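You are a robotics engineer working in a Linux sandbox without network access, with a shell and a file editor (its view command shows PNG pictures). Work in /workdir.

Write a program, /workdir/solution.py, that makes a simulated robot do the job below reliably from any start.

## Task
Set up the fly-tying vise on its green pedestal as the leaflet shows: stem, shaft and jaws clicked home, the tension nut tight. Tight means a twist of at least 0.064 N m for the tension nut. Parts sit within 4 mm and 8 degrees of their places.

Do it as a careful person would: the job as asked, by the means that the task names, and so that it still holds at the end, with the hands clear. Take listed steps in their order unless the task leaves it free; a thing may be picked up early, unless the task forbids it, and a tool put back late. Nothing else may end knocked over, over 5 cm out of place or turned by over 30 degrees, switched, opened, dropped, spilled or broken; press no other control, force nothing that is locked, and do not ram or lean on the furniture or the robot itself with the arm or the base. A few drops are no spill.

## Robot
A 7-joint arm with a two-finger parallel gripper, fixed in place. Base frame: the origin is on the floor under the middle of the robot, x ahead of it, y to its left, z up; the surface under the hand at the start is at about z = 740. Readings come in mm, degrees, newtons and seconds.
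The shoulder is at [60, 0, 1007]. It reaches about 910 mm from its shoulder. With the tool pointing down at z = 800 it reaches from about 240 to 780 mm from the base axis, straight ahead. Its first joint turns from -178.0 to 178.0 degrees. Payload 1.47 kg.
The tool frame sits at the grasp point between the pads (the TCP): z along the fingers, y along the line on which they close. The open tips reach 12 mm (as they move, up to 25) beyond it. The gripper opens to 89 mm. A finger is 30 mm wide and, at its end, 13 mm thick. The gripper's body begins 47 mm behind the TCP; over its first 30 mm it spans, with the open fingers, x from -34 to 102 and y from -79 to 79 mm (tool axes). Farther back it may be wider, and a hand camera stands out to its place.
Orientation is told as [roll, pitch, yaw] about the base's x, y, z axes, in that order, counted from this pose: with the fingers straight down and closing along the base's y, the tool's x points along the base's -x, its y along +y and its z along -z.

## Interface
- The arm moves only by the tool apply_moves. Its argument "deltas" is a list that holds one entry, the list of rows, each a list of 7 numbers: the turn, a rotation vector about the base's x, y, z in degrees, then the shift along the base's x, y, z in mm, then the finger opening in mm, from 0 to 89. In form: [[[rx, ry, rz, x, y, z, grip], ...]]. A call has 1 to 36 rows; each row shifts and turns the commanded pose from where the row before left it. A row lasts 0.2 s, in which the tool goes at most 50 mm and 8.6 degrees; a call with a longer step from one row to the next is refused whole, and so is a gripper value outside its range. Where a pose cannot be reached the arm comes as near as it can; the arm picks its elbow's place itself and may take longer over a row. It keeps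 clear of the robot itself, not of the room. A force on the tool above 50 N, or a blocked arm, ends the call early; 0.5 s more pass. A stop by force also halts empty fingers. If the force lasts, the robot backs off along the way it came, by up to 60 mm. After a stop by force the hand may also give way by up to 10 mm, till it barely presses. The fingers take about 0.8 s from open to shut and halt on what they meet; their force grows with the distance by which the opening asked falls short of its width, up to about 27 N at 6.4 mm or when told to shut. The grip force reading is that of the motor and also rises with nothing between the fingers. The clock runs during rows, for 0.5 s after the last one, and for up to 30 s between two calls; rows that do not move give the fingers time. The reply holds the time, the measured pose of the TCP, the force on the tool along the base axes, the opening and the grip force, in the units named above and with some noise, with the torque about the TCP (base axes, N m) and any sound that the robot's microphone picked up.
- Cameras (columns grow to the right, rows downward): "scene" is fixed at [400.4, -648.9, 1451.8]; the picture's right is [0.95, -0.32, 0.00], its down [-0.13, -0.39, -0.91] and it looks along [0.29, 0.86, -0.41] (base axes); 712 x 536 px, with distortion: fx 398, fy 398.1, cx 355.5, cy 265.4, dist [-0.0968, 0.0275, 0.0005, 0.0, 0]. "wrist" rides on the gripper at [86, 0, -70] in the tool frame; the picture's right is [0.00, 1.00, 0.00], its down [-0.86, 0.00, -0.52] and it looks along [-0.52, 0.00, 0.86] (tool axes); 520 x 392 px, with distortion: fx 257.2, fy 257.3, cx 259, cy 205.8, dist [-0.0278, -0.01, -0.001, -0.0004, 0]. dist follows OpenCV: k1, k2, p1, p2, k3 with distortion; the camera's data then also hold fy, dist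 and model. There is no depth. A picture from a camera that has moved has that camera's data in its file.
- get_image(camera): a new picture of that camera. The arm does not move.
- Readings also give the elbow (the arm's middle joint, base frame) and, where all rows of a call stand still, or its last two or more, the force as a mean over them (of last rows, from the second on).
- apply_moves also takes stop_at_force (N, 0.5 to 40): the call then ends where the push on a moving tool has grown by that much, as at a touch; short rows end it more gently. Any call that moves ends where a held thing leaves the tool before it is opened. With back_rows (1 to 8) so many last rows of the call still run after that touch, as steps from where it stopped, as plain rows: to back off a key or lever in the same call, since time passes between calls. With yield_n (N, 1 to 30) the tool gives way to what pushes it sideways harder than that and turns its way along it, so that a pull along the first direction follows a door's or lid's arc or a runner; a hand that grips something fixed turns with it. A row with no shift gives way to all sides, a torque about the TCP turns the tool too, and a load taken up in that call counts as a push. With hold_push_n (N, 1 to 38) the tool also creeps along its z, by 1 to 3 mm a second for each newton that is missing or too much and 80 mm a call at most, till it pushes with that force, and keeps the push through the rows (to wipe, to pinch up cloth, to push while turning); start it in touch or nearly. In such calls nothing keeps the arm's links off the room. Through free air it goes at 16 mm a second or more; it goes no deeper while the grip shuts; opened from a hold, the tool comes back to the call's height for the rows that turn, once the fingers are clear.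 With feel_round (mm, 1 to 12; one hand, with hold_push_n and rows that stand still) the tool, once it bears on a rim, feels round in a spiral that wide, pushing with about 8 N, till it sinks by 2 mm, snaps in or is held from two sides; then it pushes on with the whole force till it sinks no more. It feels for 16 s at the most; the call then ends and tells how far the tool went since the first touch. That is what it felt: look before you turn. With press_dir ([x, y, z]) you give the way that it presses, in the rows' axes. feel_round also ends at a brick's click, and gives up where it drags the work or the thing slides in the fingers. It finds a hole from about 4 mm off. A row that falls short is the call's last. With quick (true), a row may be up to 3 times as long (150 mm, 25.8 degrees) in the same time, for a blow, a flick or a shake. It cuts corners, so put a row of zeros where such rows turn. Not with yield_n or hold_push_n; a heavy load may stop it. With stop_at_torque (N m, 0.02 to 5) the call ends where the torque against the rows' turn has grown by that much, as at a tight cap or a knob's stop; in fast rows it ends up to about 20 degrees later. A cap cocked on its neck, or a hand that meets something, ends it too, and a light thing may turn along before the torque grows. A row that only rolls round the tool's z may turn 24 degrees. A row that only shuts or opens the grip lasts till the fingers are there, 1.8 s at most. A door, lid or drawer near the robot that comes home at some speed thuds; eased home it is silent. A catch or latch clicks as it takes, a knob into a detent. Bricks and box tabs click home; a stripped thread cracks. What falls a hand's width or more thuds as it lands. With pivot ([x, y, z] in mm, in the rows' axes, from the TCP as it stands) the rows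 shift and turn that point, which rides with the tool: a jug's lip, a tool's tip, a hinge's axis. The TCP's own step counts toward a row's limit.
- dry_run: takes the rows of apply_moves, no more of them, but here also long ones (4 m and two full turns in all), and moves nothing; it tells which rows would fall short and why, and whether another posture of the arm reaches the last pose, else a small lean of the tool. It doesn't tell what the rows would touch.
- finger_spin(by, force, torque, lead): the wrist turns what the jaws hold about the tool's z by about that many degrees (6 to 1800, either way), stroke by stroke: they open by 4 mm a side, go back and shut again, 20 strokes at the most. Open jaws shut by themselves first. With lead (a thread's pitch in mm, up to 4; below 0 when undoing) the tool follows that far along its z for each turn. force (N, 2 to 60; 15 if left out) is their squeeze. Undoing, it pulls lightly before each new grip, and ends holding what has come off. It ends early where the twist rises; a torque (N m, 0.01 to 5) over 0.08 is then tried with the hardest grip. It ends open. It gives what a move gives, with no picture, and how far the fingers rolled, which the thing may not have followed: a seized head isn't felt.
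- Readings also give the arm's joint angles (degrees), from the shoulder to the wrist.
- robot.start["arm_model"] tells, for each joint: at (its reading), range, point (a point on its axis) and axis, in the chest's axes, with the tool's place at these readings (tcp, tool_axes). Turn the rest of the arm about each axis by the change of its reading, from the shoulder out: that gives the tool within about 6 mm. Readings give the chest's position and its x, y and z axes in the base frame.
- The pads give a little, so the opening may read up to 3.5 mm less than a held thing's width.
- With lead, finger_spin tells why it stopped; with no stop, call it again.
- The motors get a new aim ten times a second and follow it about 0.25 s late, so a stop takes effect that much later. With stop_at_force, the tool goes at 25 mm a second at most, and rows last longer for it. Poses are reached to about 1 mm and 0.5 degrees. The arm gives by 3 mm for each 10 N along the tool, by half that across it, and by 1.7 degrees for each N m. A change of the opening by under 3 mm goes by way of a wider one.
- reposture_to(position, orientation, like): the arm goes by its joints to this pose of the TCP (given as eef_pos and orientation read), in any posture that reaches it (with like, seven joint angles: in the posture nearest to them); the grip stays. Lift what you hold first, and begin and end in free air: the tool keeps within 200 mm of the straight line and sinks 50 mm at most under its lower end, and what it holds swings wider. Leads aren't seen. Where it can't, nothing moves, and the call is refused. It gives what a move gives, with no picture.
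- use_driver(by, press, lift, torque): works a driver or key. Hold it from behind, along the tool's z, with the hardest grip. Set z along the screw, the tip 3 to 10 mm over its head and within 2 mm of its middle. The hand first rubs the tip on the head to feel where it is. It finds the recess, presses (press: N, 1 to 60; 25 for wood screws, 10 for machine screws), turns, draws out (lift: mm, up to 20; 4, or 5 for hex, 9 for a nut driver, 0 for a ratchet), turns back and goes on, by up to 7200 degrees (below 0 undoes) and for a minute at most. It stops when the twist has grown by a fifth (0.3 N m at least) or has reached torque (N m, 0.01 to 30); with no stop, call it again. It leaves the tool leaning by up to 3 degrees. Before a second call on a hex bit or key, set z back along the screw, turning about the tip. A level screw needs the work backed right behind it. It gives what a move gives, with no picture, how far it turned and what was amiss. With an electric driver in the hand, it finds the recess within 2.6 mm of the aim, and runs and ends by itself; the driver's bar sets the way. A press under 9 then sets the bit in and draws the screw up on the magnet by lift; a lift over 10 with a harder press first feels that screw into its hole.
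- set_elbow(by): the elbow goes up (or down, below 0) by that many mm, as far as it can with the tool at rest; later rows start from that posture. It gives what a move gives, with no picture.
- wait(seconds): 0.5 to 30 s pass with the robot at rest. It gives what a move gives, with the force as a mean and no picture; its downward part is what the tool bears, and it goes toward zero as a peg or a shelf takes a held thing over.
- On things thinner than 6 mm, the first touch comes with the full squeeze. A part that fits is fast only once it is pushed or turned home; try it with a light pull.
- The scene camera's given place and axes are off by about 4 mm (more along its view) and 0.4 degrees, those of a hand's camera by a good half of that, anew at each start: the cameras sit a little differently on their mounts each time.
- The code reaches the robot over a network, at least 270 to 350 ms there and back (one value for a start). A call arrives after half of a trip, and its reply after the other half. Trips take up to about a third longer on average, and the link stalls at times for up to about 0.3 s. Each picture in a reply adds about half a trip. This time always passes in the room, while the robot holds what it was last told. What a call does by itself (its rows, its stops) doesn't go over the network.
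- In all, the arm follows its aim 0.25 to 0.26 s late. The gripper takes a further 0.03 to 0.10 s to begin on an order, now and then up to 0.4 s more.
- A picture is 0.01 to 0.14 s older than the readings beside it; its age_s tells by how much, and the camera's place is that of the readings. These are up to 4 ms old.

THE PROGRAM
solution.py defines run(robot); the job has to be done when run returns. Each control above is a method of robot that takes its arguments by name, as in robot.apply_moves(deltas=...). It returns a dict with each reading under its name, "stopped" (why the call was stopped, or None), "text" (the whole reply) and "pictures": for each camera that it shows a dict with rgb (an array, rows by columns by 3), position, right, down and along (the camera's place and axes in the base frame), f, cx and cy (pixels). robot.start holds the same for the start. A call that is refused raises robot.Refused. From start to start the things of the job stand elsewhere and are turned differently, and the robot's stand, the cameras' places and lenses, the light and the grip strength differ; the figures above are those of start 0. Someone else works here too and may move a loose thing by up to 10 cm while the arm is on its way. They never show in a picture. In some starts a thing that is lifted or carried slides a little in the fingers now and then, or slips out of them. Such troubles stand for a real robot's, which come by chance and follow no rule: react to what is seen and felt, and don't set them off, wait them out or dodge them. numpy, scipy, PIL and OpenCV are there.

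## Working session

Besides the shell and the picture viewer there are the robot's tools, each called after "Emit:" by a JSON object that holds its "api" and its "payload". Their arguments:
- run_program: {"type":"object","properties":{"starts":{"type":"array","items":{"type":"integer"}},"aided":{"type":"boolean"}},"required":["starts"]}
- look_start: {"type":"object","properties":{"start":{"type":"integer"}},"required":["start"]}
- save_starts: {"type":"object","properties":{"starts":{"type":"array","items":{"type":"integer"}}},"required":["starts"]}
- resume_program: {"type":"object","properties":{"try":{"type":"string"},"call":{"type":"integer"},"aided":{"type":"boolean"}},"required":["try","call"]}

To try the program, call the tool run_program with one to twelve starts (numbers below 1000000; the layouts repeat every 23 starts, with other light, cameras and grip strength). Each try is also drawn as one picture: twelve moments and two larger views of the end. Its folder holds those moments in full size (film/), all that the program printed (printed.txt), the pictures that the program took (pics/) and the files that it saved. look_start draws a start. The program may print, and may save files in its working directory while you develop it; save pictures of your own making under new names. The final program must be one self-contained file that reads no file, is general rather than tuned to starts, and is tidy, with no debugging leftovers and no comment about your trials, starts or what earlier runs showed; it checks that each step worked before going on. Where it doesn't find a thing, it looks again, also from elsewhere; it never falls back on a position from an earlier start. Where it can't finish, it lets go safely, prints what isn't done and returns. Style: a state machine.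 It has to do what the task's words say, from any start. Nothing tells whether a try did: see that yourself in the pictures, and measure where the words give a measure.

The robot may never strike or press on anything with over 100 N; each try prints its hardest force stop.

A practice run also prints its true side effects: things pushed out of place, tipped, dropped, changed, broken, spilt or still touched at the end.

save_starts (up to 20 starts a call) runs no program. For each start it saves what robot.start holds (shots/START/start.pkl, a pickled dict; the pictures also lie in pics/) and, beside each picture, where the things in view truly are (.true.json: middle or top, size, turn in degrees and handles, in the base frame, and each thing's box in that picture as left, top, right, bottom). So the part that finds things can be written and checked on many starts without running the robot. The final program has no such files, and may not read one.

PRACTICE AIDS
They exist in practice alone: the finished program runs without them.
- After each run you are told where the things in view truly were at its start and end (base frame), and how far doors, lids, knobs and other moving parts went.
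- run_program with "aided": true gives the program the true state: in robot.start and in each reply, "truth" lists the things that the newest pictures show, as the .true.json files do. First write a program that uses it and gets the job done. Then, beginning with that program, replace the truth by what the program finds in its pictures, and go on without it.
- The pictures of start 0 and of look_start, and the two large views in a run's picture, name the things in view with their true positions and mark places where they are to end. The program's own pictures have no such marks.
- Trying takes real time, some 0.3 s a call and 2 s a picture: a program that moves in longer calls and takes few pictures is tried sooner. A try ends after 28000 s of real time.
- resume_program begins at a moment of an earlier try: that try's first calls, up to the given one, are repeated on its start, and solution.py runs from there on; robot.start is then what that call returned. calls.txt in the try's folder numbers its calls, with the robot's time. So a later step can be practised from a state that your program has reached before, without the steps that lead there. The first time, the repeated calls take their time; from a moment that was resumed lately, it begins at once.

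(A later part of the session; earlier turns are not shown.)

```bash
cd /workdir; cat src/j_job.py | tail -n +331
```

```text
            find_parts([name], pictures, world, CELLS[np.linalg.norm(CELLS - spot, axis=2) < 190], True)
        if name in world.poses:
            return self.find
        if name in world.handled and not self.parking and self.visits["hunt", self.part] % 3 == 2:
            self.suppose(world.goal(self.part)[0])
            return self.check
        return self.survey

    def plan(self):
        """Plans to put the part on; else to lay it, or a part that is in the way, elsewhere."""
        world, part = self.world, self.part
        choice = [self.grasp] if self.load else grasps(part)
        if self.load and (self.loose or (self.setbacks[part] % 3 == 2 and part.name != PLATE)):
            self.parking = True
        self.transfer = None if self.parking else plan_fitting(world, part, choice)
        if not self.transfer and not self.load:
            if not can_take(world, part):
                return self.clear_away(blocker(world, part, can_take, apply(world.poses[part.name], part.mark)))
            if not self.parking and not can_place(world, part):
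                return self.clear_away(blocker(world, part, can_place, world.goal(part)[0][:3, 3]))
        if not self.transfer:
            self.parking = True
            self.transfer = plan_parking(world, part, choice, [world.poses["pedestal"]] + self.avoid)
        if not self.transfer:
            raise Setback("there is no place to lay it")
        self.grasp = self.transfer.grasp
        return self.carry if self.load else self.take

    def clear_away(self, name):
        if not name or name in self.to_park:
            raise Setback("the hand has no room for it")
        self.to_park.insert(0, name)
        return self.choose

    def take(self):
        arm, world, part, transfer = self.arm, self.world, self.part, self.transfer
        arm.fingers(min(arm.grip, self.grasp.width + FINGER_PLAY))
        self.travel(transfer.above)
        arm.fingers(self.grasp.width + FINGER_PLAY)
        glance = self.measure(part.name, [transfer.at], (1, 1, 1, 1, 1, 1), [arm.look()])
        if glance.score < 0.2 and self.visits["take", part] != 3:
            world.drop(part.name)
            return self.hunt
        miss = self.close_on(transfer.at @ self.grasp.tool, self.grasp.width)
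        pull = world.pull(part.name)
        self.held = shift(-miss) @ inverse(self.grasp.tool)
        world.drop(part.name), world.handled.add(part.name)
        self.take_imprint(self.sight_held())
        self.exit = shift(pull + LIFT * Z) @ arm.aim
        if (pull.any() and not arm.move(shift(pull) @ arm.aim, 2, 8)) or not arm.move(self.exit, 3, 8):
            self.last_seen[part.name], self.held = arm.tool[:3, 3], None
            raise Setback("it does not come free")
        return self.carry

    def carry(self):
        transfer = self.transfer
        self.travel(self.posture(self.short_of(transfer.depth + 30), transfer.before))
        if self.slid():
            return self.plan
        self.exit = self.arm.aim
        if self.parking:
            return self.lay_down
        self.hop(self.short_of(transfer.depth + 4.5))
        return self.put_on

    def lay_down(self):
        self.arm.move(self.short_of(self.transfer.short or -3), 1.5, 3)
        if self.left() > self.transfer.short + 6:
            raise Setback("it met something on its way down")
        return self.let_go

    def put_on(self):
        """Pushes the part along its way. Where it sticks, the hand feels round for the way; the
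        plate, whose clip would swing along with that, is lifted and tried a little to the side."""
        arm, part, way = self.arm, self.part, self.transfer.way
        end, slack = (THREAD, 1.4) if part.name == NUT else (self.transfer.short, HOME)
        force, clicks = 4 if way[2] < -0.5 else 3, arm.clicks
        self.engaged, self.unchecked = True, None
        for radius, aside in ((2.5, 0.9), (4, -0.9), (4, 1.8), (5, -1.8), (0, 0)):
            self.press(force, end)
            if self.left() < -2 * HOME:
                raise Setback("it went past its place")
            if arm.clicks < clicks:
                raise Setback("it pushed another part loose")
            if self.left() < end + slack or arm.clicks > clicks:
                break
            if not radius:
                raise Setback(f"it sticks {self.left():.1f} mm short of its place")
            if part.name == PLATE:
                arm.move(shift((self.left() - part.depth - 3) * way) @ arm.aim, 2, 5)
                self.hop(self.short_of(part.depth + 3) @ shift(aside * Y))
            else:
                arm.push(way, force, 8, feel_round=radius)
        if part.name in CLICKING:
            for harder in (1, 1.5, 2, 2.5):
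                if arm.clicks == clicks:
                    arm.push(way, force * harder, 6)
            if arm.clicks == clicks:
                arm.push(-way, 2.5, 6)
                if self.left() > HOME + 1:
                    raise Setback("it does not click")
            arm.clicks = CLICKING.index(part.name) + 1
        return self.tighten if part.name == NUT else self.let_go

    def tighten(self):
        arm, goal, way = self.arm, self.transfer.goal, self.transfer.way
        depth = self.held
        self.suppose(arm.tool @ self.held)
        for _ in range(7):
            self.tight = arm.spin(540, TIGHT)
            if self.tight or NUT not in [part.name for part in self.loose[:1]]:
                break
            self.hop(shift(goal[:3, 3] - way * ((goal - arm.tool @ depth)[:3, 3] @ way)) @ pose(
                axes=frame(way, arm.tool[:3, 0])) @ shift(-depth[:3, 3]))
        self.exit = arm.aim @ shift(0, 0, -LIFT)
        self.back_out()
        return self.choose

    def let_go(self):
        arm, world, part = self.arm, self.world, self.part
        if self.parking:
            world.put(part.name, part.shape, self.transfer.goal)
            self.held, self.to_park = None, [name for name in self.to_park if name != part.name]
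        else:
            if part.name not in CLICKING:
                arm.push(self.transfer.way, 1, 0)
            self.suppose(arm.tool @ self.held)
        self.exit = arm.aim @ shift(0, 0, -LIFT)
        arm.fingers(self.grasp.width + FINGER_PLAY)
        self.back_out()
        return self.choose

    def check(self):
        """Looks whether the part sits in its place."""
        world, part, pictures = self.world, self.part, []
        self.sight_pedestal()
        if part.base in TILLERS:
            self.sight_mounted(part.base)
        goal, way = world.goal(part)
        for swings in ((0,), range(0, 360, 3) if part.base == "stem" and part.spins == 1 else (0,)):
            pictures += self.look_beside(part, goal)
            line = scattered([goal @ turn(Z, angle) for angle in swings],
                             -np.outer(np.arange(0, part.depth + 8, 1.5), way))
            guesses = [goal, line[rate(part.shape, line, pictures, 1.5).argmax()]]
            guesses.append(polish(part.shape, guesses[1], (1, 1, 2, 3, 3, 4), pictures)[0])
            match = self.measure(part.name, guesses, (2, 2, 3, 3, 3, 4), pictures)
            if match.score > 0.36:
                break
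        if part.name == CUP:
            match.at = by_mouth(match.at, pictures)
        offset = goal[:3, 3] - match.at[:3, 3]
        left, tilt = offset @ way, angle_between(match.at[:3, 2], goal[:3, 2])
        if match.score < 0.27 or norm(offset - left * way) > 4 or tilt > 12:
            self.last_seen[part.name], self.unchecked = goal[:3, 3], None
            self.tight &= part.name != NUT
            world.drop(part.name)
            if match.score > 0.27:
                world.put(part.name, part.shape, match.at)
            raise Setback("it is not on the vise")
        world.mount(part.name, match.at)
        if left > HOME * (1 + self.reviewing) and part.name not in self.fast:
            return self.press_down if part.base == "stem" and part.name != "head" else self.regrip
        if part in self.loose:
            return self.regrip
        self.unchecked = part if part.name in TILLERS else None
        return self.straighten if self.unchecked else self.choose

    def regrip(self):
        """Takes hold again of a part that is on its way but not home."""
        world, part = self.world, self.part
        self.transfer = transfer = plan_fitting(world.without(part.name), part, grasps(part))
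        if not transfer:
            raise Setback("the hand has no room for it")
        self.grasp = grasp = transfer.grasp
        tool = shift((world.poses[part.name] - transfer.goal)[:3, 3]) @ transfer.goal @ grasp.tool
        self.arm.fingers(grasp.width + FINGER_PLAY)
        self.travel(self.posture(tool @ shift(0, 0, -LIFT), transfer.before))
        self.held = shift(-self.close_on(tool, grasp.width)) @ inverse(grasp.tool)
        self.take_imprint(self.sight_held())
        world.drop(part.name)
        self.exit = self.short_of(part.depth + 30)
        return self.put_on

    def press_down(self):
        """Pushes a ring down the stem with the finger tips."""
        arm, world, part = self.arm, self.world, self.part
        goal, way = world.goal(part)
        top = part.shape.bounds[0, 1, 2] + tip_reach(11.5)
        left = (goal - world.poses[part.name])[:3, 3] @ way
        tools = [goal @ pose((0, 0, top + left + 10), frame(-Z, heading(side))) for side in range(0, 360, 45)]
        tool, above = self.pinch_pose(tools, 14, arm.joints)
        arm.fingers(14 + FINGER_PLAY)
        self.travel(above)
        self.exit = arm.aim
        if arm.move(tool, 3, 4):
            arm.fingers(11.5)
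            arm.move(shift((left + 12) * way) @ tool, 1.5, 5)
            arm.fingers(20)
        self.back_out()
        return self.check

    def straighten(self):
        """Turns a part that swings about the stem to its place."""
        arm, world, part = self.arm, self.world, self.part
        name = SIGHT_ARM if part.name == PLATE else part.name
        swing = wrap(bearing(world.poses["pedestal"][:3, 0]) - bearing(world.poses[name][:3, 0]))
        if abs(swing) < 1 + 0.2 * self.visits["straighten", part]:
            self.unchecked = None
            return self.choose
        at, (spot, width) = world.poses[part.name], TILLERS[part.name]
        level = pose(apply(at, spot) + tip_reach(width) * Z, frame(Z, at[:3, 0]))
        tool, above = self.pinch_pose([level @ pose(axes=frame(-Z, side)) for side in (X, -X)], width, arm.joints)
        arm.fingers(width + FINGER_PLAY)
        self.travel(above)
        self.exit = arm.aim
        if arm.move(tool, 3, 3):
            arm.fingers(width + 0.5)
            count = int(abs(swing) / 6) + 1
            for share in np.arange(1, count + 1) / count:
                if not arm.move(turn(Z, swing * share, world.poses["stem"][:3, 3]) @ tool, 3, 5):
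                    break
            world.move(name, arm.tool @ inverse(tool) @ world.poses[name])
            self.exit = arm.aim @ shift(0, 0, -LIFT)
            arm.fingers(width + FINGER_PLAY)
        self.back_out()
        self.sight_mounted(name)
        return self.straighten

    # States: the pedestal ---------------------------------------------------

    def turn_pedestal(self):
        """Plans the pedestal's turn, and which parts have to be laid elsewhere."""
        world = self.world
        while self.stale:
            self.sight_pedestal()
        self.drags, self.to_park = plan_drags(world) if self.visits["drag", self.part] < 10 else ([], [])
        self.avoid = [at for _, at in self.drags]
        if not self.drags:
            self.turned = True
            loose = [name for name in PARTS if not world.in_holder(name)]
            self.to_park = list(awkward_parts(world, world.poses["pedestal"], loose))
        return self.choose if self.to_park or self.turned else self.drag

    def drag(self):
        arm, world, handle = self.arm, self.world, self.drags[0][0]
        stops = [at for _, at in takewhile(lambda step: step[0] is handle, self.drags[:4])]
        start = world.poses["pedestal"]
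        tools = [start @ tool for tool in handle.tools() if reachable(world, start @ tool, [stops[-1] @ tool])]
        tool, above = self.pinch_pose(tools, handle.width, arm.joints)
        arm.fingers(handle.width + FINGER_PLAY)
        self.travel(above)
        self.stale = True
        self.close_on(tool, handle.width)
        for at in stops:
            moved = arm.move(at @ inverse(start) @ tool, 3, 25)
            self.exit = arm.aim @ shift(0, 0, -LIFT - 15)
            if not moved:
                raise Setback("the pedestal does not slide")
            world.move("pedestal", at)
        arm.fingers(handle.width + 14)
        self.back_out()
        return self.turn_pedestal

    # States: setbacks and the end -------------------------------------------

    def recover(self):
        arm, world = self.arm, self.world
        self.setbacks[self.part] += 1
        arm.rest()
        if self.load and arm.opening < 0.6 * self.grasp.width:
            self.last_seen[self.part.name], self.held = arm.tool[:3, 3], None
            if self.engaged:
                self.suppose(self.transfer.goal)
        if not self.load and arm.grip == 0:
            arm.fingers(arm.opening + FINGER_PLAY)
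        if not self.back_out() and self.engaged:
            return self.let_go
        self.engaged, self.stale = False, True
        if world.cloth is None:
            return self.survey if "pedestal" in world.poses else self.find_pedestal
        return self.survey if self.setbacks[self.part] % 3 == 0 and not self.load else self.choose

    def inspect(self):
        """Has the parts checked again that later steps may have disturbed."""
        if not self.to_review:
            return self.finish
        self.unchecked, self.reviewing = PARTS[self.to_review.pop(0)], True
        return self.choose

    def give_up(self):
        """Lays down what the hand holds."""
        with suppress(Setback, self.robot.Refused):
            self.back_out()
            if self.load:
                self.parking = True
                self.transfer = plan_parking(self.world, self.part, [self.grasp], [self.world.poses["pedestal"]])
                if self.transfer:
                    self.travel(self.transfer.before)
                    self.lay_down()
                    self.let_go()
        return self.finish

    def finish(self):
        with suppress(Setback, self.robot.Refused):
            self.look_down([(400, self.ahead, 0)])
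        undone = [name for name, part in PARTS.items() if name not in self.world.mounted or part is self.unchecked]
        print(f"Not done: {', '.join(undone)}." if undone else "The vise is set up.")
        return None


def run(robot):
    Job(robot).run()
```

```bash
cd /workdir; cat src/e_arm.py src/f_plan.py; cat dev/hook.py
```

```text
# ---------------------------------------------------------------------------
# The robot's controls.
# ---------------------------------------------------------------------------

CREEP = 1.3     # how far a gentle push goes in one row


class Setback(Exception):
    """A step that did not work out and may be tried again."""


class NoWay(Setback):
    """A move that could not begin."""


def floats(values):
    return [float(value) for value in values]


class Arm:
    def __init__(self, robot):
        self.robot = robot
        self.mount = CAMERA_MOUNT.copy()
        self.grip = min(WIDE_OPEN, robot.start["opening"])
        self.clicks = 0     # the catches that were heard to take, and not to let go again
        self.note(robot.start)

    def note(self, reply, aim=None, trust=0.0):
        """Takes in a reply. The tool's pose is a blend of the joint angles, the
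        pose reading and, as far as it is trusted, the pose that was asked for."""
        self.stopped = reply["stopped"] or ""
        self.joints = vec(*reply["joint angles"])
        self.opening = reply["opening"]
        self.clicks += reply["text"].count("snap") - reply["text"].count("pop")
        axes = Rotation.from_euler("xyz", reply["orientation"], degrees=True).as_matrix() @ TOOL_DOWN
        self.tool = blend(forward(self.joints)[0], pose(reply["eef_pos"], axes), 0.2)
        self.aim = self.tool if aim is None or self.stopped else aim
        if gap(self.tool, self.aim)[0] < 1.5:
            self.tool = blend(self.tool, self.aim, trust)
        if "left the tool" in self.stopped:
            raise Setback("it slipped out of the fingers")

    def rows(self, row, count, **options):
        return self.robot.apply_moves(deltas=[[floats([*row, self.grip])] * int(count)], **options)

    def jump(self, joints):
        """Goes to a posture by the joints."""
        aim = forward(joints)[0]
        angles = Rotation.from_matrix(aim[:3, :3] @ TOOL_DOWN).as_euler("xyz", degrees=True)
        try:
            reply = self.robot.reposture_to(position=floats(aim[:3, 3]), orientation=floats(angles),
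                                            like=floats(joints))
        except self.robot.Refused as refusal:
            raise NoWay(f"the arm refused a move ({refusal})")
        self.note(reply, aim, 0.7)
        if self.stopped:
            raise Setback(f"a move was stopped ({self.stopped})")
        if np.abs(forward(self.joints)[1] - forward(joints)[1]).max() > 40:
            raise Setback("the arm took another posture")

    def move(self, target, step, force):
        """Goes straight to a pose in rows of that length. Tells whether it got
        there without meeting that force."""
        distance, twist = gap(self.aim, target)
        count = min(36, int(max(distance / step, twist / 2)) + 1)
        row = np.r_[rotvec(target @ inverse(self.aim)), target[:3, 3] - self.aim[:3, 3]] / count
        self.note(self.rows(row, count, stop_at_force=force), target, 0.3)
        return not self.stopped

    def push(self, way, force, length, **options):
        """Creeps along way for about that length, with no more than that force."""
        count = np.clip(length / CREEP + 3, 4, 36)
        self.note(self.rows(np.zeros(6), count, press_dir=floats(way), hold_push_n=force, **options))

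    def spin(self, angle, torque):
        """Screws on what is between the fingers. Tells whether it got that tight."""
        self.note(self.robot.finger_spin(by=angle, force=15, torque=torque, lead=1))
        self.grip = min(self.opening, WIDE_OPEN)
        return "torque asked for" in self.stopped

    def fingers(self, opening):
        opening = float(np.clip(opening, 0, WIDE_OPEN))
        if abs(opening - self.grip) > 0.5:
            self.grip = opening
            self.note(self.rows(np.zeros(6), 1), self.aim, 0.3)

    def rest(self):
        self.note(self.robot.wait(seconds=0.5))

    def look(self):
        shot = self.robot.get_image(camera="wrist")["pictures"]["wrist"]
        return Picture(shot, self.tool, self.mount, self.opening)
# ---------------------------------------------------------------------------
# What stands where, and moves and views that keep clear of it.
# ---------------------------------------------------------------------------

OPEN_MARGINS = vec(1.5, 1.5, 1.5, 1.5, 4, 4, 5, 5, 5, 5)    # for each of the hand's boxes
SHUT_MARGINS = vec(0.2, 0.2, 0.2, 0.2, 1, 1, 4, 4, 4, 4)
FINGER_PLAY = 9.0
LIFT = 45.0
BEHIND = -45.0      # the elbow stays ahead of this, clear of the robot's stand


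class World:
    def __init__(self):
        self.shapes, self.poses = {}, {}
        self.mounted = []               # the parts that are on the pedestal
        self.floor = TABLE              # the hand stays above this
        self.border = np.zeros((0, 3))  # points round the known part of the table
        self.cloth = None               # the table's colour
        self.handled = set()            # the parts that the hand has taken
        self.blanks = []                # parts, and places where they only seemed to be
        self.cache = {}

    def copy(self):
        other = copy.copy(self)
        other.shapes, other.poses, other.mounted = dict(self.shapes), dict(self.poses), list(self.mounted)
        other.cache = {}
        return other

    def without(self, name):
        if name not in self.cache:
            other = self.copy()
            other.drop(name)
            self.cache[name] = other
        return self.cache[name]

    def put(self, name, shape, at):
        self.shapes[name], self.poses[name] = shape, at
        self.cache = {}

    def drop(self, name):
        self.shapes.pop(name, None), self.poses.pop(name, None)
        self.mounted = [other for other in self.mounted if other != name]
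        self.cache = {}

    def mount(self, name, at):
        self.drop(name)
        self.put(name, PARTS[name].shape, at)
        self.mounted.append(name)

    def move(self, name, at):
        """Moves a thing, and with it all that is mounted on it."""
        motion = at @ inverse(self.poses[name])
        self.put(name, self.shapes[name], at)
        for other in self.mounted:
            if PARTS[other].base == name:
                self.move(other, motion @ self.poses[other])

    def goal(self, part):
        """The part's place and its way there, going by the thing that it sits on."""
        vise = self.poses[part.base]
        if part.base != "pedestal":
            vise = vise @ inverse(PARTS[part.base].goal)
        return vise @ part.goal, vise[:3, :3] @ part.way

    def in_holder(self, name):
        if name not in HOLDERS or name not in self.poses:
            return False
        board, seat, _ = HOLDERS[name]
        middle = PARTS[name].shape.middle
        return norm(apply(self.poses[name], middle) - apply(self.poses[board] @ seat, middle)) < 8

    def pull(self, name):
        """The move that frees a part of its holder."""
        return -HOLDERS[name][2] * self.poses[name][:3, 0] if self.in_holder(name) else np.zeros(3)

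    def cloud(self, skip=()):
        if skip not in self.cache:
            clouds = [apply(self.poses[name], shape.cloud) for name, shape in self.shapes.items() if name not in skip]
            self.cache[skip] = np.vstack(clouds + [np.zeros((1, 3))])
        return self.cache[skip]

    def level(self, points, grow=0.0):
        """The height of what lies under each point: table, board or pedestal."""
        heights = np.full(len(points), self.floor)
        slabs = [(name, vec(BOARD_SIDE, BOARD_SIDE), BOARD_TOP) for name in BOARDS]
        for name, size, top in slabs + [("pedestal", PEDESTAL_SIZE[:2], PEDESTAL_SIZE[2])]:
            if name in self.poses:
                over = (np.abs(apply(inverse(self.poses[name]), points)[:, :2]) < size / 2 + grow).all(1)
                heights[over] = np.maximum(heights[over], TABLE + top)
        return heights

    def on_table(self, point):
        return cv2.pointPolygonTest(np.float32(self.border[:, :2]), floats(point[:2]), False) > 0

    def screens(self, point, skip=(), within=130):
        """The things near a point that may hide it."""
        return [(shape, self.poses[name]) for name, shape in self.shapes.items() if name not in skip
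                and np.linalg.norm(apply(self.poses[name], shape.cloud) - point, axis=1).min() < within]

    def box_room(self, at, boxes, margins):
        """How much farther than their margins the boxes are from all things."""
        corners = apply(at, box_corners(boxes).reshape(-1, 3))
        heights = (corners[:, 2] - self.level(corners, 1.0)).reshape(-1, 8).min(1)
        room = (heights - np.where(margins > 1.5, margins, 0.2)).min()
        if room >= 0:
            cloud = self.cloud()
            near = cloud[((cloud > corners.min(0) - 30) & (cloud < corners.max(0) + 30)).all(1)]
            if len(near):
                room = min(room, (box_distances(boxes, apply(inverse(at), near)).min(1) - margins).min())
        return min(room, 25.0)

    def hand_room(self, tool, opening, margins=OPEN_MARGINS):
        return self.box_room(tool, hand_boxes(opening), margins)

    def arm_room(self, joints):
        tool, (_, elbow, wrist, flange) = forward(joints)
        centres = np.array([elbow, (elbow + wrist) / 2, (elbow + 3 * wrist) / 4, wrist, flange,
                            flange - 55 * tool[:3, 2], flange - 110 * tool[:3, 2]])
        radii = vec(75, 65, 65, 75, 55, 55, 60)
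        cloud = self.cloud()
        cloud = cloud[cloud[:, 2] > centres[:, 2].min() - 100]
        room = min((centres[:, 2] - radii - self.floor - 20).min(), elbow[0] - BEHIND)
        if len(cloud):
            room = min(room, (np.linalg.norm(cloud - centres[:, None], axis=2).min(1) - radii).min())
        ends = np.vstack([centres[3:], apply(tool, [(0, 0, 0), (90, 0, -85)])])
        trunk = np.c_[ends[:, :2] - SHOULDER[:2], np.maximum(ends[:, 2] - SHOULDER[2] - 40, 0)]
        return min(room, np.linalg.norm(trunk, axis=1).min() - 175)

    def room(self, joints, opening, load=None):
        """Room of the arm and hand, and of a load given as (shape, pose in the hand)."""
        tool = forward(joints)[0]
        room = min(self.arm_room(joints) + 10, self.hand_room(tool, opening))
        if load and room >= 0:
            room = min(room, self.load_room(load[0], tool @ load[1]))
        return room

    def load_room(self, shape, at):
        return self.box_room(at, shape.bounds, np.full(len(shape.bounds), 2.0))

    def posture(self, tool, near=None, loyalty=400.0):
        """The best posture for a pose, and its cost; None if there is none."""
        options = postures(tool)
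        if len(options):
            costs = strain(options)
            if near is not None:
                costs = costs + np.abs(options - near).max(1) / loyalty
            for k in np.argsort(costs)[:48:8]:
                if self.arm_room(options[k]) >= 0:
                    return options[k], costs[k]
        return None

    def route(self, start, goal, opening, load=None):
        """Postures that lead from start to goal, farther out if need be."""
        def ways_out(joints):
            """Lengths and stops of the straight ways up, or back, from a posture."""
            tool, options = forward(joints)[0], [(0, [joints])]
            margin = min(self.room(joints, opening, load) - 2, 10)
            for way in [Z] + [-tool[:3, 2]] * int(tool[2, 2] > -0.97):
                stops = [joints]
                for length in (50, 110, 190):
                    found = self.posture(shift(length * way) @ tool, stops[-1], 20.0)
                    if not found or strain(found[0]) > strain(joints) + 2.5 or not passable(stops[-1], found[0], margin):
                        break
                    stops = stops + [found[0]]
                    options.append((length, stops))
            return options

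        def passable(first, second, margin):
            ends = [self.room(joints, opening, load) - 3 for joints in (first, second)]
            count = int(np.abs(second - first).max() / 2.5) + 2
            shares = np.arange(1, count) / count
            return all(self.room(first + (second - first) * share, opening, load)
                       >= min(margin, ends[0] + 120 * share, ends[1] + 120 * (1 - share))
                       for share in shares[np.argsort(np.arange(count - 1) % 4, kind="stable")])

        if passable(start, goal, 18):
            return stages([start, goal])
        ends = sorted(product(ways_out(start), ways_out(goal)), key=lambda pair: pair[0][0] + pair[1][0])
        middle = (start + goal) / 2
        home = vec(bearing(forward(start)[0][:3, 3] + forward(goal)[0][:3, 3] - 2 * SHOULDER), -15, 0, 85,
                   middle[4], 60, middle[6])
        for margin, via in product((18, 6), ([], [home])):
            for (_, first), (_, last) in ends:
                across = [first[-1], *via, last[-1]]
                if all(passable(a, b, margin) for a, b in zip(across, across[1:])):
                    return stages(first + via + last[::-1])
        raise NoWay("no clear way for the arm")

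    def views(self, target, count, distance, start, skip, leans, load):
        """Postures from which the hand's camera sees a point from several sides."""
        options = []
        for side, lean in product(np.arange(0, 360, 30) + RANDOM.uniform(0, 30), leans):
            for farther in (0, 20, 45, 75):
                tool = view_pose(target, side, lean, distance + farther)
                if all(self.hand_room(tool, opening) > 12 for opening in (WIDE_OPEN, 0)) and (
                        not load or self.load_room(load[0], tool @ load[1]) > 12):
                    found = self.posture(tool, start)
                    if found and found[1] < 4:
                        options.append((found[1] + farther / 50 + lean / 100, found[0],
                                        apply(tool, CAMERA_MOUNT[:3, 3])))
                    break
        screens = self.screens(target, skip)
        options = [(cost + 3 * any(shape.hides(apply(inverse(at), [target]), apply(inverse(at), eye), 3)[0]
                                   for shape, at in screens), joints, eye) for cost, joints, eye in options]
        chosen, eyes = [], []
        while options and len(chosen) < count:
            def merit(option):
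                spread = min([angle_between(option[2] - target, eye - target) for eye in eyes] + [55])
                return spread / 18 - option[0]
            _, joints, eye = options.pop(max(range(len(options)), key=lambda k: merit(options[k])))
            chosen.append(joints), eyes.append(eye)
        return sorted(chosen, key=lambda joints: joints[6], reverse=bool(start[6] > 0))


def view_pose(target, side, lean, distance):
    """The tool's pose with its camera on that side of the target, which it sees
    above the fingers."""
    axes = frame(-Z * np.cos(np.radians(lean)) - heading(side) * np.sin(np.radians(lean)), heading(side))
    return pose(target - axes @ (CAMERA_MOUNT[:3, 3] + distance * unit(vec(-0.22, 0, 1))), axes)


def survey_pose(reach, side, tilt):
    """The tool's pose for a picture from high above the table, tilted outward."""
    outward = heading(side)
    axes = frame(-Z * np.cos(np.radians(tilt)) + outward * np.sin(np.radians(tilt)), outward)
    eye = vec(*SHOULDER[:2], TABLE + 285 + 0.7 * tilt) + reach * outward
    return pose(eye - axes @ CAMERA_MOUNT[:3, 3], axes)
import pickle, time, os, traceback, sys
np.set_printoptions(suppress=True,linewidth=200,precision=2)
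TN={'red spool':'thread spool','yellow spool':'thread spool','stacker cup':'stacker cup','stacker funnel':'stacker funnel','stem':'vise stem','stop collar':'stop collar','bobbin cradle':'bobbin cradle','spacer sleeve':'spacer sleeve','sight arm':'sight plate arm','sight plate':'sight plate','head':'vise head','shaft':'rotary shaft','washer':'friction washer','crank':'crank handle','tension nut':'tension nut','jaws':'vise jaw','pedestal':'vise pedestal'}
def L(*a):
    with open('log.txt','a') as f: print(*a,file=f)
def fmt(at): return '%s r%s'%(at[:3,3].round(1),rotvec(at).round(1))
def extra(reply):
    keys=('time_s','eef_pos','orientation','contact_force','moment','opening','gripper_force','joint angles','elbow','chest','mean force','joints allow','stops so far')
    return ' | '.join(l[:200] for l in reply['text'].split('\n') if l.strip() and not l.startswith(keys))
DRAW=[]
def snap(tag,shape,at,pictures,screens=(),S=300):
    ims=[]
    for p in pictures[:4]:
        _,uv,_=visible_edges(shape,at,p,screens)
        allv=p.project(apply(at,shape.cloud))[0]; allv=np.clip(allv,0,p.size)
        c=(allv.max(0)+allv.min(0))/2; k=S/((allv.max(0)-allv.min(0)).max()+60)
        M=np.array([[-k,0,S/2+k*c[0]],[0,-k,S/2+k*c[1]]]); im=cv2.warpAffine(p.rgb[:,:,::-1].copy(),M,(S,S),flags=cv2.INTER_CUBIC)
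        im=(255*(im/255.)**.7).astype(np.uint8)
        for u in uv@M[:,:2].T+M[:,2]: cv2.circle(im,(int(u[0]*8),int(u[1]*8)),5,(0,255,0),-1,cv2.LINE_AA,3)
        cv2.putText(im,'%d %s'%(R.n,tag),(3,14),0,.45,(0,255,255),1); ims.append(im)
    cv2.imwrite('f%04d_%s.jpg'%(R.n,tag.replace(' ','_')),np.hstack(ims),[1,88])
class Recorder:
    def __init__(s,robot,n):
        s.r=robot; s.start=robot.start; s.Refused=robot.Refused; s.n=n; s.last=[]; s.t=0
        if n: s.start=s.wait(seconds=.5)
    def __getattr__(s,name):
        def call(**k):
            try: d=getattr(s.r,name)(**k)
            except s.r.Refused as e: L('  ',s.n,name,'REFUSED',e,{x:np.round(y,1) for x,y in k.items() if x!='deltas'}); raise
            s.n+=1
            if d.get('truth'): s.last=d['truth']
            if name!='get_image':
                s.t=d['time_s']; e=extra(d)
                a={x:y for x,y in k.items() if x not in('deltas','press_dir')}
                if 'deltas' in k: a['sum']=np.array(k['deltas'][0])[:,3:6].sum(0).round(1).tolist(); a['n']=len(k['deltas'][0]); a['grip']=round(k['deltas'][0][-1][6],1)
                if name=='reposture_to':
                    a=''; er=np.abs(forward(vec(*d['joint angles']))[1]-forward(k['like'])[1]).max()
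                    if er>12: e+=' ELBOW %.0f %s'%(er,np.round(k['like']))
                    if norm(vec(*d['contact_force']))>3.5: e+=' FORCE'
                if J.held is not None and J.transfer and not J.parking and name!='reposture_to':
                    axes=Rotation.from_euler("xyz",d["orientation"],degrees=True).as_matrix()@TOOL_DOWN
                    o=(J.transfer.goal-blend(forward(vec(*d['joint angles']))[0],pose(d['eef_pos'],axes),.2)@J.held)[:3,3]; l=o@J.transfer.way
                    e='left %.1f side %s '%(l,(o-l*J.transfer.way).round(1))+e
                L('  ',s.n,name[:5],str(a).replace("'",''),'t',d['time_s'],d['eef_pos'],'F',d['contact_force'],'op',d['opening'],e)
            return d
        return call
def truth(name,at):
    if name not in TN or not R.last: return ''
    c=apply(at,(PARTS[name].shape if name in PARTS else PEDESTAL).middle); T=[t for t in R.last if t['name']==TN[name]]
    if not T: return 'no truth'
    t=min(T,key=lambda t:norm(c-t['centre'])); return 'err %s'%(c-t['centre']).round(1)
def dump(tag,pictures,**more):
    pickle.dump(([{k:v for k,v in q.__dict__.items() if k in('focal','centre','size','rgb','carrier','mount','opening')} for q in pictures],freeze(J),more),open('p%04d_%s.pkl'%(R.n,tag.replace(' ','_')),'wb'))
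def freeze(J):
    w=J.world
    d={k:v for k,v in J.__dict__.items() if k in('ahead','last_seen','to_park','avoid','parking','turned','stale','tight','to_review','reviewing')}; d['unchecked']=J.unchecked and J.unchecked.name
    return d,{k:v for k,v in w.__dict__.items() if k not in('shapes','cache')},J.arm.mount,J.arm.clicks
def thaw(J,z):
    d,wd,mount,J.arm.clicks=z; J.tight=NUT in d.pop('fast',()); J.__dict__.update(d); J.unchecked=PARTS.get(d.get('unchecked')); J.world.__dict__.update(wd); J.arm.mount[:]=mount
    J.world.shapes={n:PARTS[n].shape if n in PARTS else {**BOARDS,'pedestal':PEDESTAL,'leaflet':LEAFLET}[n] for n in J.world.poses}
_measure=Job.measure
def measure(s,name,guesses,spread,pictures):
    m=_measure(s,name,guesses,spread,pictures); shape=PARTS[name].shape if name in PARTS else s.world.shapes[name]
    rel=''
    if name in PARTS and STATE[0]!='take': g=s.world.poses['pedestal']; rel='rel %s r%s'%(((inverse(g)@m.at)[:3,3]-PARTS[name].goal[:3,3]).round(1),rotvec(inverse(g)@m.at@inverse(PARTS[name].goal)).round(1))
    L(' measure',name,'%.2f'%m.score,'moved',(m.at-guesses[0])[:3,3].round(1),rotvec(m.at@inverse(guesses[0])).round(1),rel,truth(name,m.at),len(pictures))
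    if name!='pedestal' or m.score<.5: snap(STATE[0]+' '+name,shape,m.at,pictures,s.world.screens(apply(m.at,shape.middle),(name,)))
    if m.score<.36 and STATE[0]!='take': dump(STATE[0]+' '+name,pictures,guesses=guesses)
    return m
Job.measure=measure
_close=close_match
def close_match(part,world,pictures):
    m=_close(part,world,pictures); g=world.poses[part.name]
    L(' close',part.name,'%.2f'%m.score,fmt(m.at),'moved',(apply(m.at,part.shape.middle)-apply(g,part.shape.middle)).round(1),'tilt %.0f'%angle_between(m.at[:3,2],Z),truth(part.name,m.at),len(pictures))
    snap('find '+part.name,part.shape,m.at,pictures,world.screens(apply(m.at,part.shape.middle),(part.name,)))
    if m.score<.45 or part.name==CUP: dump('find '+part.name,pictures)
    return m
_imp=Job.take_imprint
def take_imprint(s,picture):
    _imp(s,picture); s.ref=picture
Job.take_imprint=take_imprint
_slid=Job.slid
def slid(s):
    old,ref,imp,hang=s.held,s.ref,s.imprint,s.hanging; P=[]; sh=s.sight_held
    s.sight_held=lambda:(P.append(sh()),P[0])[1]
    try: r=_slid(s)
    finally: del s.sight_held
    T=[t for t in R.last if t['name']==TN[s.part.name]]; c=apply(s.arm.tool@s.held,s.part.shape.middle)
    tr=(s.arm.tool[:3,:3].T@(min(T,key=lambda t:norm(c-t['centre']))['centre']-c)).round(1) if T else ''
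    mo=s.held@inverse(old); same=imp.agreement(np.eye(4),P[0])
    L(' slid',r,'true',tr,'%.2f'%same,*(('-> %.2f'%imp.agreement(mo,P[0]),(apply(mo,15*Z)-15*Z).round(1),rotvec(mo).round(1)) if r else ()))
    snap('held '+s.part.name,s.part.shape,s.held,[ref]+P)
    if r or same<.5: dump('held '+s.part.name,[ref]+P,old=old,hang=hang,tool=s.arm.tool)
    return r
Job.slid=slid
_stock=take_stock
def take_stock(world,pictures,calibrate):
    if not calibrate or len(pictures)>16: dump('survey',pictures)
    _stock(world,pictures,calibrate); L(' stock',len(pictures),'missing',[n for n in PARTS if n not in world.poses],'leaflet' in world.poses)
_parts=find_parts
def find_parts(names,pictures,world,cells,any_way_up):
    if STATE[0]=='hunt': dump('hunt',pictures,cells=cells,names=names)
    _parts(names,pictures,world,cells,any_way_up)
    if STATE[0]=='hunt': L(' hunt',names,[fmt(world.poses[n]) for n in names if n in world.poses])
STATE=['']
def wrap_state(name):
    f=getattr(Job,name)
    def g(s):
        STATE[0]=name; c=time.process_time()
        if name in('choose','turn_pedestal') and s.held is None: pickle.dump(freeze(s),open('ck%04d.pkl'%R.n,'wb'))
        L('>',R.n,name,s.part and s.part.name,'cpu %.0f'%c)
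        if name=='choose' and STOP and STOP in s.world.mounted and not s.unchecked: raise SystemExit
        try: r=f(s)
        except Setback as e: L('! SETBACK',R.n,name,s.part and s.part.name,e); raise
        if name=='calibrate': L(' mount',fmt(inverse(CAMERA_MOUNT)@s.arm.mount),'ped',fmt(s.world.poses['pedestal']),truth('pedestal',s.world.poses['pedestal']))
        if name=='plan' and s.transfer: T=s.transfer; L(' plan','park' if s.parking else 'fit','g%.1f c%.1f'%(T.grasp.cost,T.cost),'lean %.0f/%.0f'%(angle_between((T.at@T.grasp.tool)[:3,2],-Z) if T.at is not None else -1,angle_between((T.goal@T.grasp.tool)[:3,2],-Z)),'short',T.short,'w',T.grasp.width,fmt(T.grasp.tool),'%.0fs'%(time.process_time()-c))
        if name=='turn_pedestal': L(' drags',''.join('S' if h is AT_SOCKET else 'R' for h,_ in s.drags),'park',s.to_park,'%.0fs'%(time.process_time()-c))
        return r
    g.__name__=name; setattr(Job,name,g)
for name in 'find_pedestal survey calibrate choose aim find hunt plan take carry lay_down put_on tighten let_go check regrip press_down straighten turn_pedestal drag recover inspect give_up finish'.split(): wrap_state(name)
RESUME=None; STOP=None
def run(robot):
    global R,J
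    J=Job.__new__(Job); J.held=None
    R=Recorder(robot,int(RESUME[-8:-4]) if RESUME else 0); J.__init__(R); t=time.time()
    if RESUME:
        thaw(J,pickle.load(open(RESUME,'rb'))); J.find_pedestal=J.choose
    try: J.run()
    except SystemExit: pass
    except Exception: L(traceback.format_exc()); print(traceback.format_exc()[-900:])
    print('calls',R.n,'t %.0f cpu %.0f real %.0f'%(R.t,time.process_time(),time.time()-t))
```

```bash
cd /workdir; cat src/h_grasp.py src/i_drag.py; cat dev/q.py dev/ed.py
```

```text
# ---------------------------------------------------------------------------
# Planning how a part gets from where it lies to where it is wanted.
# ---------------------------------------------------------------------------

PAD_CHAMFER = 2.0
FIRM = 2.2      # a grasp that costs more only serves to lay a part down again


@dataclass(eq=False)
class Grasp:
    tool: np.ndarray        # the tool's pose in the part's frame
    width: float
    cost: float
    fitting: bool           # whether the part may be put on with it


@cache
def grasps(part):
    """All ways to hold the part, the best first."""
    found = []
    leans = (0, 5, 10, 17, 25, 33, 45, 60, 75, 90, 120, 150)
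    for pinch, lean in product(part.pinches, {sign * lean for lean in leans for sign in (1, -1)} | {180}):
        line = np.linspace(pinch.start, pinch.end, 41)
        length, tip = norm(line[-1] - line[0]), tip_reach(pinch.width)
        boxes, margins = hand_boxes(pinch.width + 2.8), SHUT_MARGINS[:, None]
        approach = rotation(pinch.across * lean) @ pinch.approach
        axes = frame(approach, np.cross(pinch.across, approach))
        local = line @ axes
        for aside, beyond in product((0, 5, -5, 9, -9, 12, -12, 14, -14), (12, 6, 2, -0.3, -1.2, -3, -6, -10)):
            origin = vec(local[20, 0] - aside, local[20, 1], local[:, 2].max() + beyond - tip)
            behind_tip = origin[2] + tip - local[:, 2]
            off_middle = np.abs(local[:, 0] - origin[0])[(behind_tip > PAD_CHAMFER) & (behind_tip < 38)]
            held, tool = length * (off_middle < 14.5).sum() / len(line), pose(axes @ origin, axes)
            if held < pinch.least or off_middle.min() > 10 or (
                    box_distances(boxes, apply(inverse(tool), part.shape.cloud)) < margins).any():
                continue
            cost = (pinch.cost + abs(lean) / 60 + abs(aside) / 30 + abs(beyond + 1.2) / 40
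                    + 1.5 * max(0, 1 - held / min(length - 3.2, 16)))
            fitting = cost < FIRM if part.spare is None else (lean % 180, aside, -beyond) == (0, 0, part.spare)
            found += [Grasp(tool @ turn(Z, half), pinch.width, cost, fitting) for half in (0, 180)[:1 + part.spins % 2]]
    return sorted(found, key=lambda grasp: grasp.cost)


@dataclass
class Transfer:
    grasp: Grasp
    at: np.ndarray          # the part's pose now, and
    goal: np.ndarray        # its pose then, both as the grasp takes it
    way: np.ndarray
    depth: float
    above: np.ndarray       # the posture from which the hand comes down
    before: np.ndarray      # the posture from which the part goes on
    short: float            # how far short of its goal the hand has to let go
    cost: float


def reachable(world, tool, others):
    """The cost of a pose, and the posture at the first of the others, if the
    arm can go straight between it and each of them."""
    there, found = world.posture(tool), []
    for other in others if there else ():
        found.append(world.posture(other, there[0], 20.0))
        if not found[-1] or np.abs(found[-1][0] - there[0]).max() > 42:
            return None
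    return there and (there[1], found[0][0])


def pick_posture(world, tool, width, pull):
    """The cost of grasping with this pose, and the posture that starts it."""
    if tool[2, 2] > 0.02 or abs(tool[2, 1]) > 0.6:
        return None
    opening, room = min(width + FINGER_PLAY, WIDE_OPEN), 2.0
    for stop in [tool @ shift(0, 0, -back) for back in (0, 12, 28, LIFT)]:
        if (room := min(room, world.hand_room(stop, opening))) < 0:
            return None
    found = reachable(world, tool, [tool @ shift(0, 0, -LIFT), shift(pull + LIFT * Z) @ tool])
    return found and (found[0] + (2 - room) / 4, found[1])


def place_posture(world, tool, width, way, depth, shorts):
    """The cost of putting a part on along way, the posture that starts it, and
    how far short of home the part must be let go. A short below zero asks for room to spare."""
    if tool[2, 2] > 0.3:
        return None
    opening = min(width + FINGER_PLAY, WIDE_OPEN)
    for short in shorts:
        end = shift(-short * way) @ tool
        if world.hand_room(end, opening) >= 0 and world.hand_room(end, width, SHUT_MARGINS) >= 0:
            stops = [shift(-back * way) @ tool for back in np.linspace(depth + 30, short, 5)[:-1]]
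            stops += [end @ shift(0, 0, -back) for back in (25, LIFT)]
            found = all(world.hand_room(stop, opening) >= 0 for stop in stops) and reachable(
                world, end, [stops[0], stops[-1]])
            return (found[0] + max(short, 0) / 40, found[1], max(short, 0)) if found else None
    return None


def picks(world, part, grasp):
    """The ways to take the part with this grasp: cost, first posture and the part's pose."""
    at, without, pull = world.poses[part.name], world.without(part.name), world.pull(part.name)
    for twin in part.twins:
        tool = at @ twin @ grasp.tool
        found = pick_posture(world, tool, grasp.width, pull)
        if found and all(without.hand_room(shift(pull + up * Z) @ tool, grasp.width, SHUT_MARGINS) >= 0
                         for up in (0, 15, 30, LIFT)):
            yield *found, at @ twin


def can_lift(world, part):
    raised = shift(world.pull(part.name) + LIFT * Z) @ world.poses[part.name]
    return world.without(part.name).load_room(part.shape, raised) >= 0


def can_take(world, part):
    return can_lift(world, part) and any(any(picks(world, part, grasp)) for grasp in grasps(part))


def plan_transfer(world, part, goals, way, depth, shorts, choice, enough):
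    """The best of the grasps that suits both where the part lies and one of
    the goals; the search ends once a plan costs less than enough. A part that
    is not in the world is in the hand already."""
    best, without, in_hand = None, world.without(part.name), part.name not in world.poses
    for grasp in choice if in_hand or can_lift(world, part) else ():
        if best and best.cost < max(grasp.cost + 0.3, enough):
            break
        starts = [(0, np.zeros(7), None)] if in_hand else list(picks(world, part, grasp))
        ends = [(*found, goal) for goal in (goals if starts else ())
                if (found := place_posture(without, goal @ grasp.tool, grasp.width, way, depth, shorts))]
        for start, end in product(starts, ends):
            cost = grasp.cost + (start[0] + end[0]) / 2 + abs(start[1][6] - end[1][6]) / 1500
            if not best or cost < best.cost:
                best = Transfer(grasp, start[2], end[3], way, depth, start[1], end[1], end[2], cost)
    return best


def plan_fitting(world, part, choice, enough=0.0):
    """A transfer of the part to its place on the vise."""
    goal, way = world.goal(part)
    shorts = (-2,) if part.name in CLICKING else range(0, 32, 4) if part.depth > 60 else (0, 1.5, 3)
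    return plan_transfer(world, part, [goal @ twin for twin in part.twins], way, part.depth, shorts,
                         [grasp for grasp in choice if grasp.fitting], enough)


def free_poses(world, part, up, avoid, count=8):
    """Roomy places within easy reach for the part to rest in, away from the
    pedestal at any of the poses to avoid."""
    rest = resting_poses(part, [up])[0]
    others = KDTree(np.vstack([world.cloud((part.name,)), world.border])[:, :2])
    vise = KDTree(np.vstack([apply(at, PEDESTAL.cloud) for at in avoid])[:, :2])
    ahead, rated = bearing(avoid[0][:3, 3] - SHOULDER), []
    for reach, side, yaw in RANDOM.uniform((330, -55, 0), (620, 55, 360), (600, 3)):
        spot = SHOULDER + reach * heading(ahead + side)
        spot[2] = world.level(spot[None])[0]
        at = shift(spot) @ turn(Z, yaw) @ rest
        points = apply(at, part.shape.cloud[::4])[:, :2]
        room = min(others.query(points)[0].min(), vise.query(points)[0].min() - 70, 45)
        if room > 12 and world.on_table(spot):
            rated.append((room - abs(reach - 480) / 15, at))
    return [at for _, at in sorted(rated, key=lambda pair: -pair[0])[:count]]


def plan_parking(world, part, choice, avoid):
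    """A transfer that lays the part down where it is easier to take. One that
    is in the hand is laid down any way up if need be."""
    ups = [Z] if part.name not in HOLDERS or part.name == NUT else []
    others = [part.ups[k] for k in 1 + RANDOM.permutation(len(part.ups) - 1)]
    if part.name in world.poses:
        ups += sorted(others, key=lambda up: world.poses[part.name][2, :3] @ up > 0.9)
    else:
        ups += others + [-choice[0].tool[:3, 2]]
    for up in ups:
        rests = [at @ twin for at in free_poses(world, part, up, avoid, 3 if part.spins > 4 else 8)
                 for twin in part.twins]
        shorts = (0, 1.5) if np.ptp(part.shape.cloud @ up) > 14 else (0, 2, 4, 7)
        transfer = plan_transfer(world, part, rests, -Z, 0, range(0, 21, 3) if up is ups[-1] else shorts, choice, 2)
        if transfer:
            return transfer
    return None


def can_place(world, part):
    return bool(plan_fitting(world.without(part.name), part, grasps(part), np.inf))


def blocker(world, part, able, spot):
    """The loose part near the spot without which the hand would be able to move this one."""
    def distance(name):
        return norm(apply(world.poses[name], PARTS[name].mark) - spot)
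    others = [name for name in PARTS if name in world.poses and name not in (part.name, *world.mounted)]
    return next((name for name in sorted(others, key=distance)[:4] if able(world.without(name), part)), None)
# ---------------------------------------------------------------------------
# Planning how to slide the pedestal so that the hand can reach both ends of
# the shaft. It is too heavy to lift; pulled sideways at a handle, it swings
# about a point on the far side of its middle.
# ---------------------------------------------------------------------------


@dataclass(eq=False)
class Handle:
    spot: np.ndarray        # where the finger tips go
    across: np.ndarray
    width: float

    @property
    def outward(self):
        return unit(self.spot * (1, 1, 0))

    def swing(self, angle):
        return turn(Z, angle, -105 * self.outward)

    def tools(self):
        return [pose(self.spot + tip_reach(self.width) * Z, frame(-Z, side * np.cross(self.across, Z)))
                for side in (1, -1)]


AT_SOCKET = Handle(vec(*SOCKET[:2], 19), Y, 21.8)
AT_RING = Handle(vec(*RING[:2], 17.4), unit(np.cross(Z, RING)), 25.6)
DRAGS = ([(handle, handle.swing(angle)) for handle in (AT_SOCKET, AT_RING) for angle in (6, -6)]
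         + [(AT_SOCKET, shift(step * AT_SOCKET.outward)) for step in (12, -12)])


@cache
def level_strain(reach, angle):
    """The strain of a level hand at the shaft's nut end, with the pedestal so
    far from the shoulder and turned so far from its line."""
    pedestal = shift(SHOULDER[0] + reach, 0, TABLE) @ turn(Z, angle)
    found = [reachable(World(), tool, [tool @ shift(0, 0, -60)]) for side in (Z, -Z)
             for tool in [pedestal @ pose(AXLE + 50 * X, frame(-X, side))]]
    return min([each[0] for each in found if each] + [99])


def well_turned(at, tolerance):
    line = (at[:3, 3] - SHOULDER)[:2]
    angle = abs(wrap(bearing(at[:3, 0]) - bearing(line)))
    return all(level_strain(15 * round(norm(line) / 15), 3 * round((angle + off) / 3)) < 1.5
               for off in (-tolerance, tolerance))


def awkward_parts(world, at, names):
    """Those of the named parts that could not be put on with the pedestal there."""
    world = world.copy()
    world.move("pedestal", at)
    for part in PARTS.values():
        if part.name not in world.mounted:
            if part.name in names and part.name in world.poses and not plan_fitting(world, part, grasps(part), np.inf):
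                yield part.name
            world.mount(part.name, at @ part.goal)


def plan_drags(world):
    """The least dragging that turns the pedestal well and leaves the holders
    in reach: the steps as (handle, pose after it), and the parts in the way."""
    start = world.poses["pedestal"]
    loose = [name for name in PARTS if name in world.poses and name not in world.mounted and not world.in_holder(name)]
    held = [name for name in HOLDERS if world.in_holder(name)]
    fixed = world.copy()
    for name in loose:
        fixed.drop(name)
    clouds = [np.vstack([fixed.cloud(("pedestal", *world.mounted)), world.border])]
    clouds += [apply(world.poses[name], world.shapes[name].cloud) for name in loose]
    owners = np.repeat(np.arange(len(clouds)), [len(cloud) for cloud in clouds])
    points = np.vstack(clouds)
    keep = np.unique(np.c_[np.round(points / (6, 6, 30)), owners], axis=0, return_index=True)[1]
    keep = keep[np.linalg.norm(points[keep] - start[:3, 3], axis=1) < 420]
    points, owners = points[keep], owners[keep]

    def clearances(at, handle):
        local = apply(inverse(at), points)
        beside = np.linalg.norm(np.maximum(np.abs(local[:, :2]) - PEDESTAL_SIZE[:2] / 2, 0), axis=1)
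        hand = np.linalg.norm(local[:, :2] - handle.spot[:2], axis=1) - 80
        return np.where(local[:, 2] > 70, hand, beside)

    queue, visited, refused = [(0.0, 0, start, [], frozenset())], set(), []
    while queue and len(visited) < 40000 and len(refused) < 15:
        cost, _, at, steps, touched = heapq.heappop(queue)
        if well_turned(at, 12 if steps else 6) and not any(
                np.less(gap(at, other), (25, 10)).all() for other, _ in refused):
            plan = steps, [loose[owner - 1] for owner in touched]
            if not any(awkward_parts(fixed, at, held)):
                return plan
            refused.append((at, plan))
        for handle, motion in DRAGS:
            there = at @ motion
            key = (*np.round(there[:2, 3] / 8), round(bearing(there[:3, 0]) / 3), handle)
            if key in visited:
                continue
            visited.add(key)
            distances, before = clearances(there, handle), clearances(at, handle)
            room = distances[owners == 0].min(initial=99)
            if room >= min(12, before[owners == 0].min(initial=99) + 0.5):
                now = touched | set(owners[(distances < 14) & (owners > 0)])
                more = 1 + 3 * (not steps or steps[-1][0] is not handle) + 10 * len(now - touched) + max(0, 22 - room) / 6
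                heapq.heappush(queue, (cost + more, len(visited), there, steps + [(handle, there)], now))
    return refused[0][1] if refused else ([], [])
import sys,glob,pickle,time
src=''.join(open(f).read()+'\n' for f in sorted(glob.glob('/workdir/src/*.py')))
exec(compile(src,'src','exec'))
exec(open('/workdir/dev/hook.py').read().split('_measure=Job.measure')[0])
class Stub:
    Refused=KeyError
    start={'opening':89,'stopped':None,'joint angles':[0,0,0,90,0,90,0],'text':'','orientation':[0,0,0],'eef_pos':[400,0,1000]}
def load(f):
    z=pickle.load(open(f if f[0]=='/' else '/workdir/runs/'+f,'rb')); J=Job(Stub()); P=[]; more={}
    if len(z)==3:
        for d in z[0]:
            p=Picture.__new__(Picture); p.__dict__.update(d); p.maps={}; P.append(p)
        more=z[2]; z=z[1]
    thaw(J,z); return J,P,more
class R: n=0

import json
def shots(run,last,count):
    fs=sorted(glob.glob('/workdir/runs/%s/pics/*_wrist.png'%run),key=lambda f:int(f.split('/')[-1].split('_')[0]))
    fs=[f for f in fs if int(f.split('/')[-1].split('_')[0])<=last][-count:]
    return [Picture({**json.load(open(f[:-3]+'json')),'rgb':cv2.imread(f)[:,:,::-1].copy()}) for f in fs]
def sub(f,*pairs):
    f='/workdir/'+f; s=open(f).read()
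    for a,b in zip(pairs[::2],pairs[1::2]):
        assert s.count(a)==1,(f,s.count(a),a[:70]); s=s.replace(a,b)
    open(f,'w').write(s)
def method(name,text,f='src/j_job.py',indent='    '):
    import re
    f='/workdir/'+f; s=open(f).read()
    m=re.search(r'^%sdef %s\(.*?(?=^%s[^\s)]|^\S|\Z)'%(indent,name,indent),s,re.S|re.M); assert m,name
    old=m.group(0); tail=old[len(old.rstrip('\n')):]
    open(f,'w').write(s[:m.start()]+text.strip('\n')+tail+s[m.end():] if text else s[:m.start()]+s[m.end():])
def function(f,name,text): method(name,text,f,'')
```

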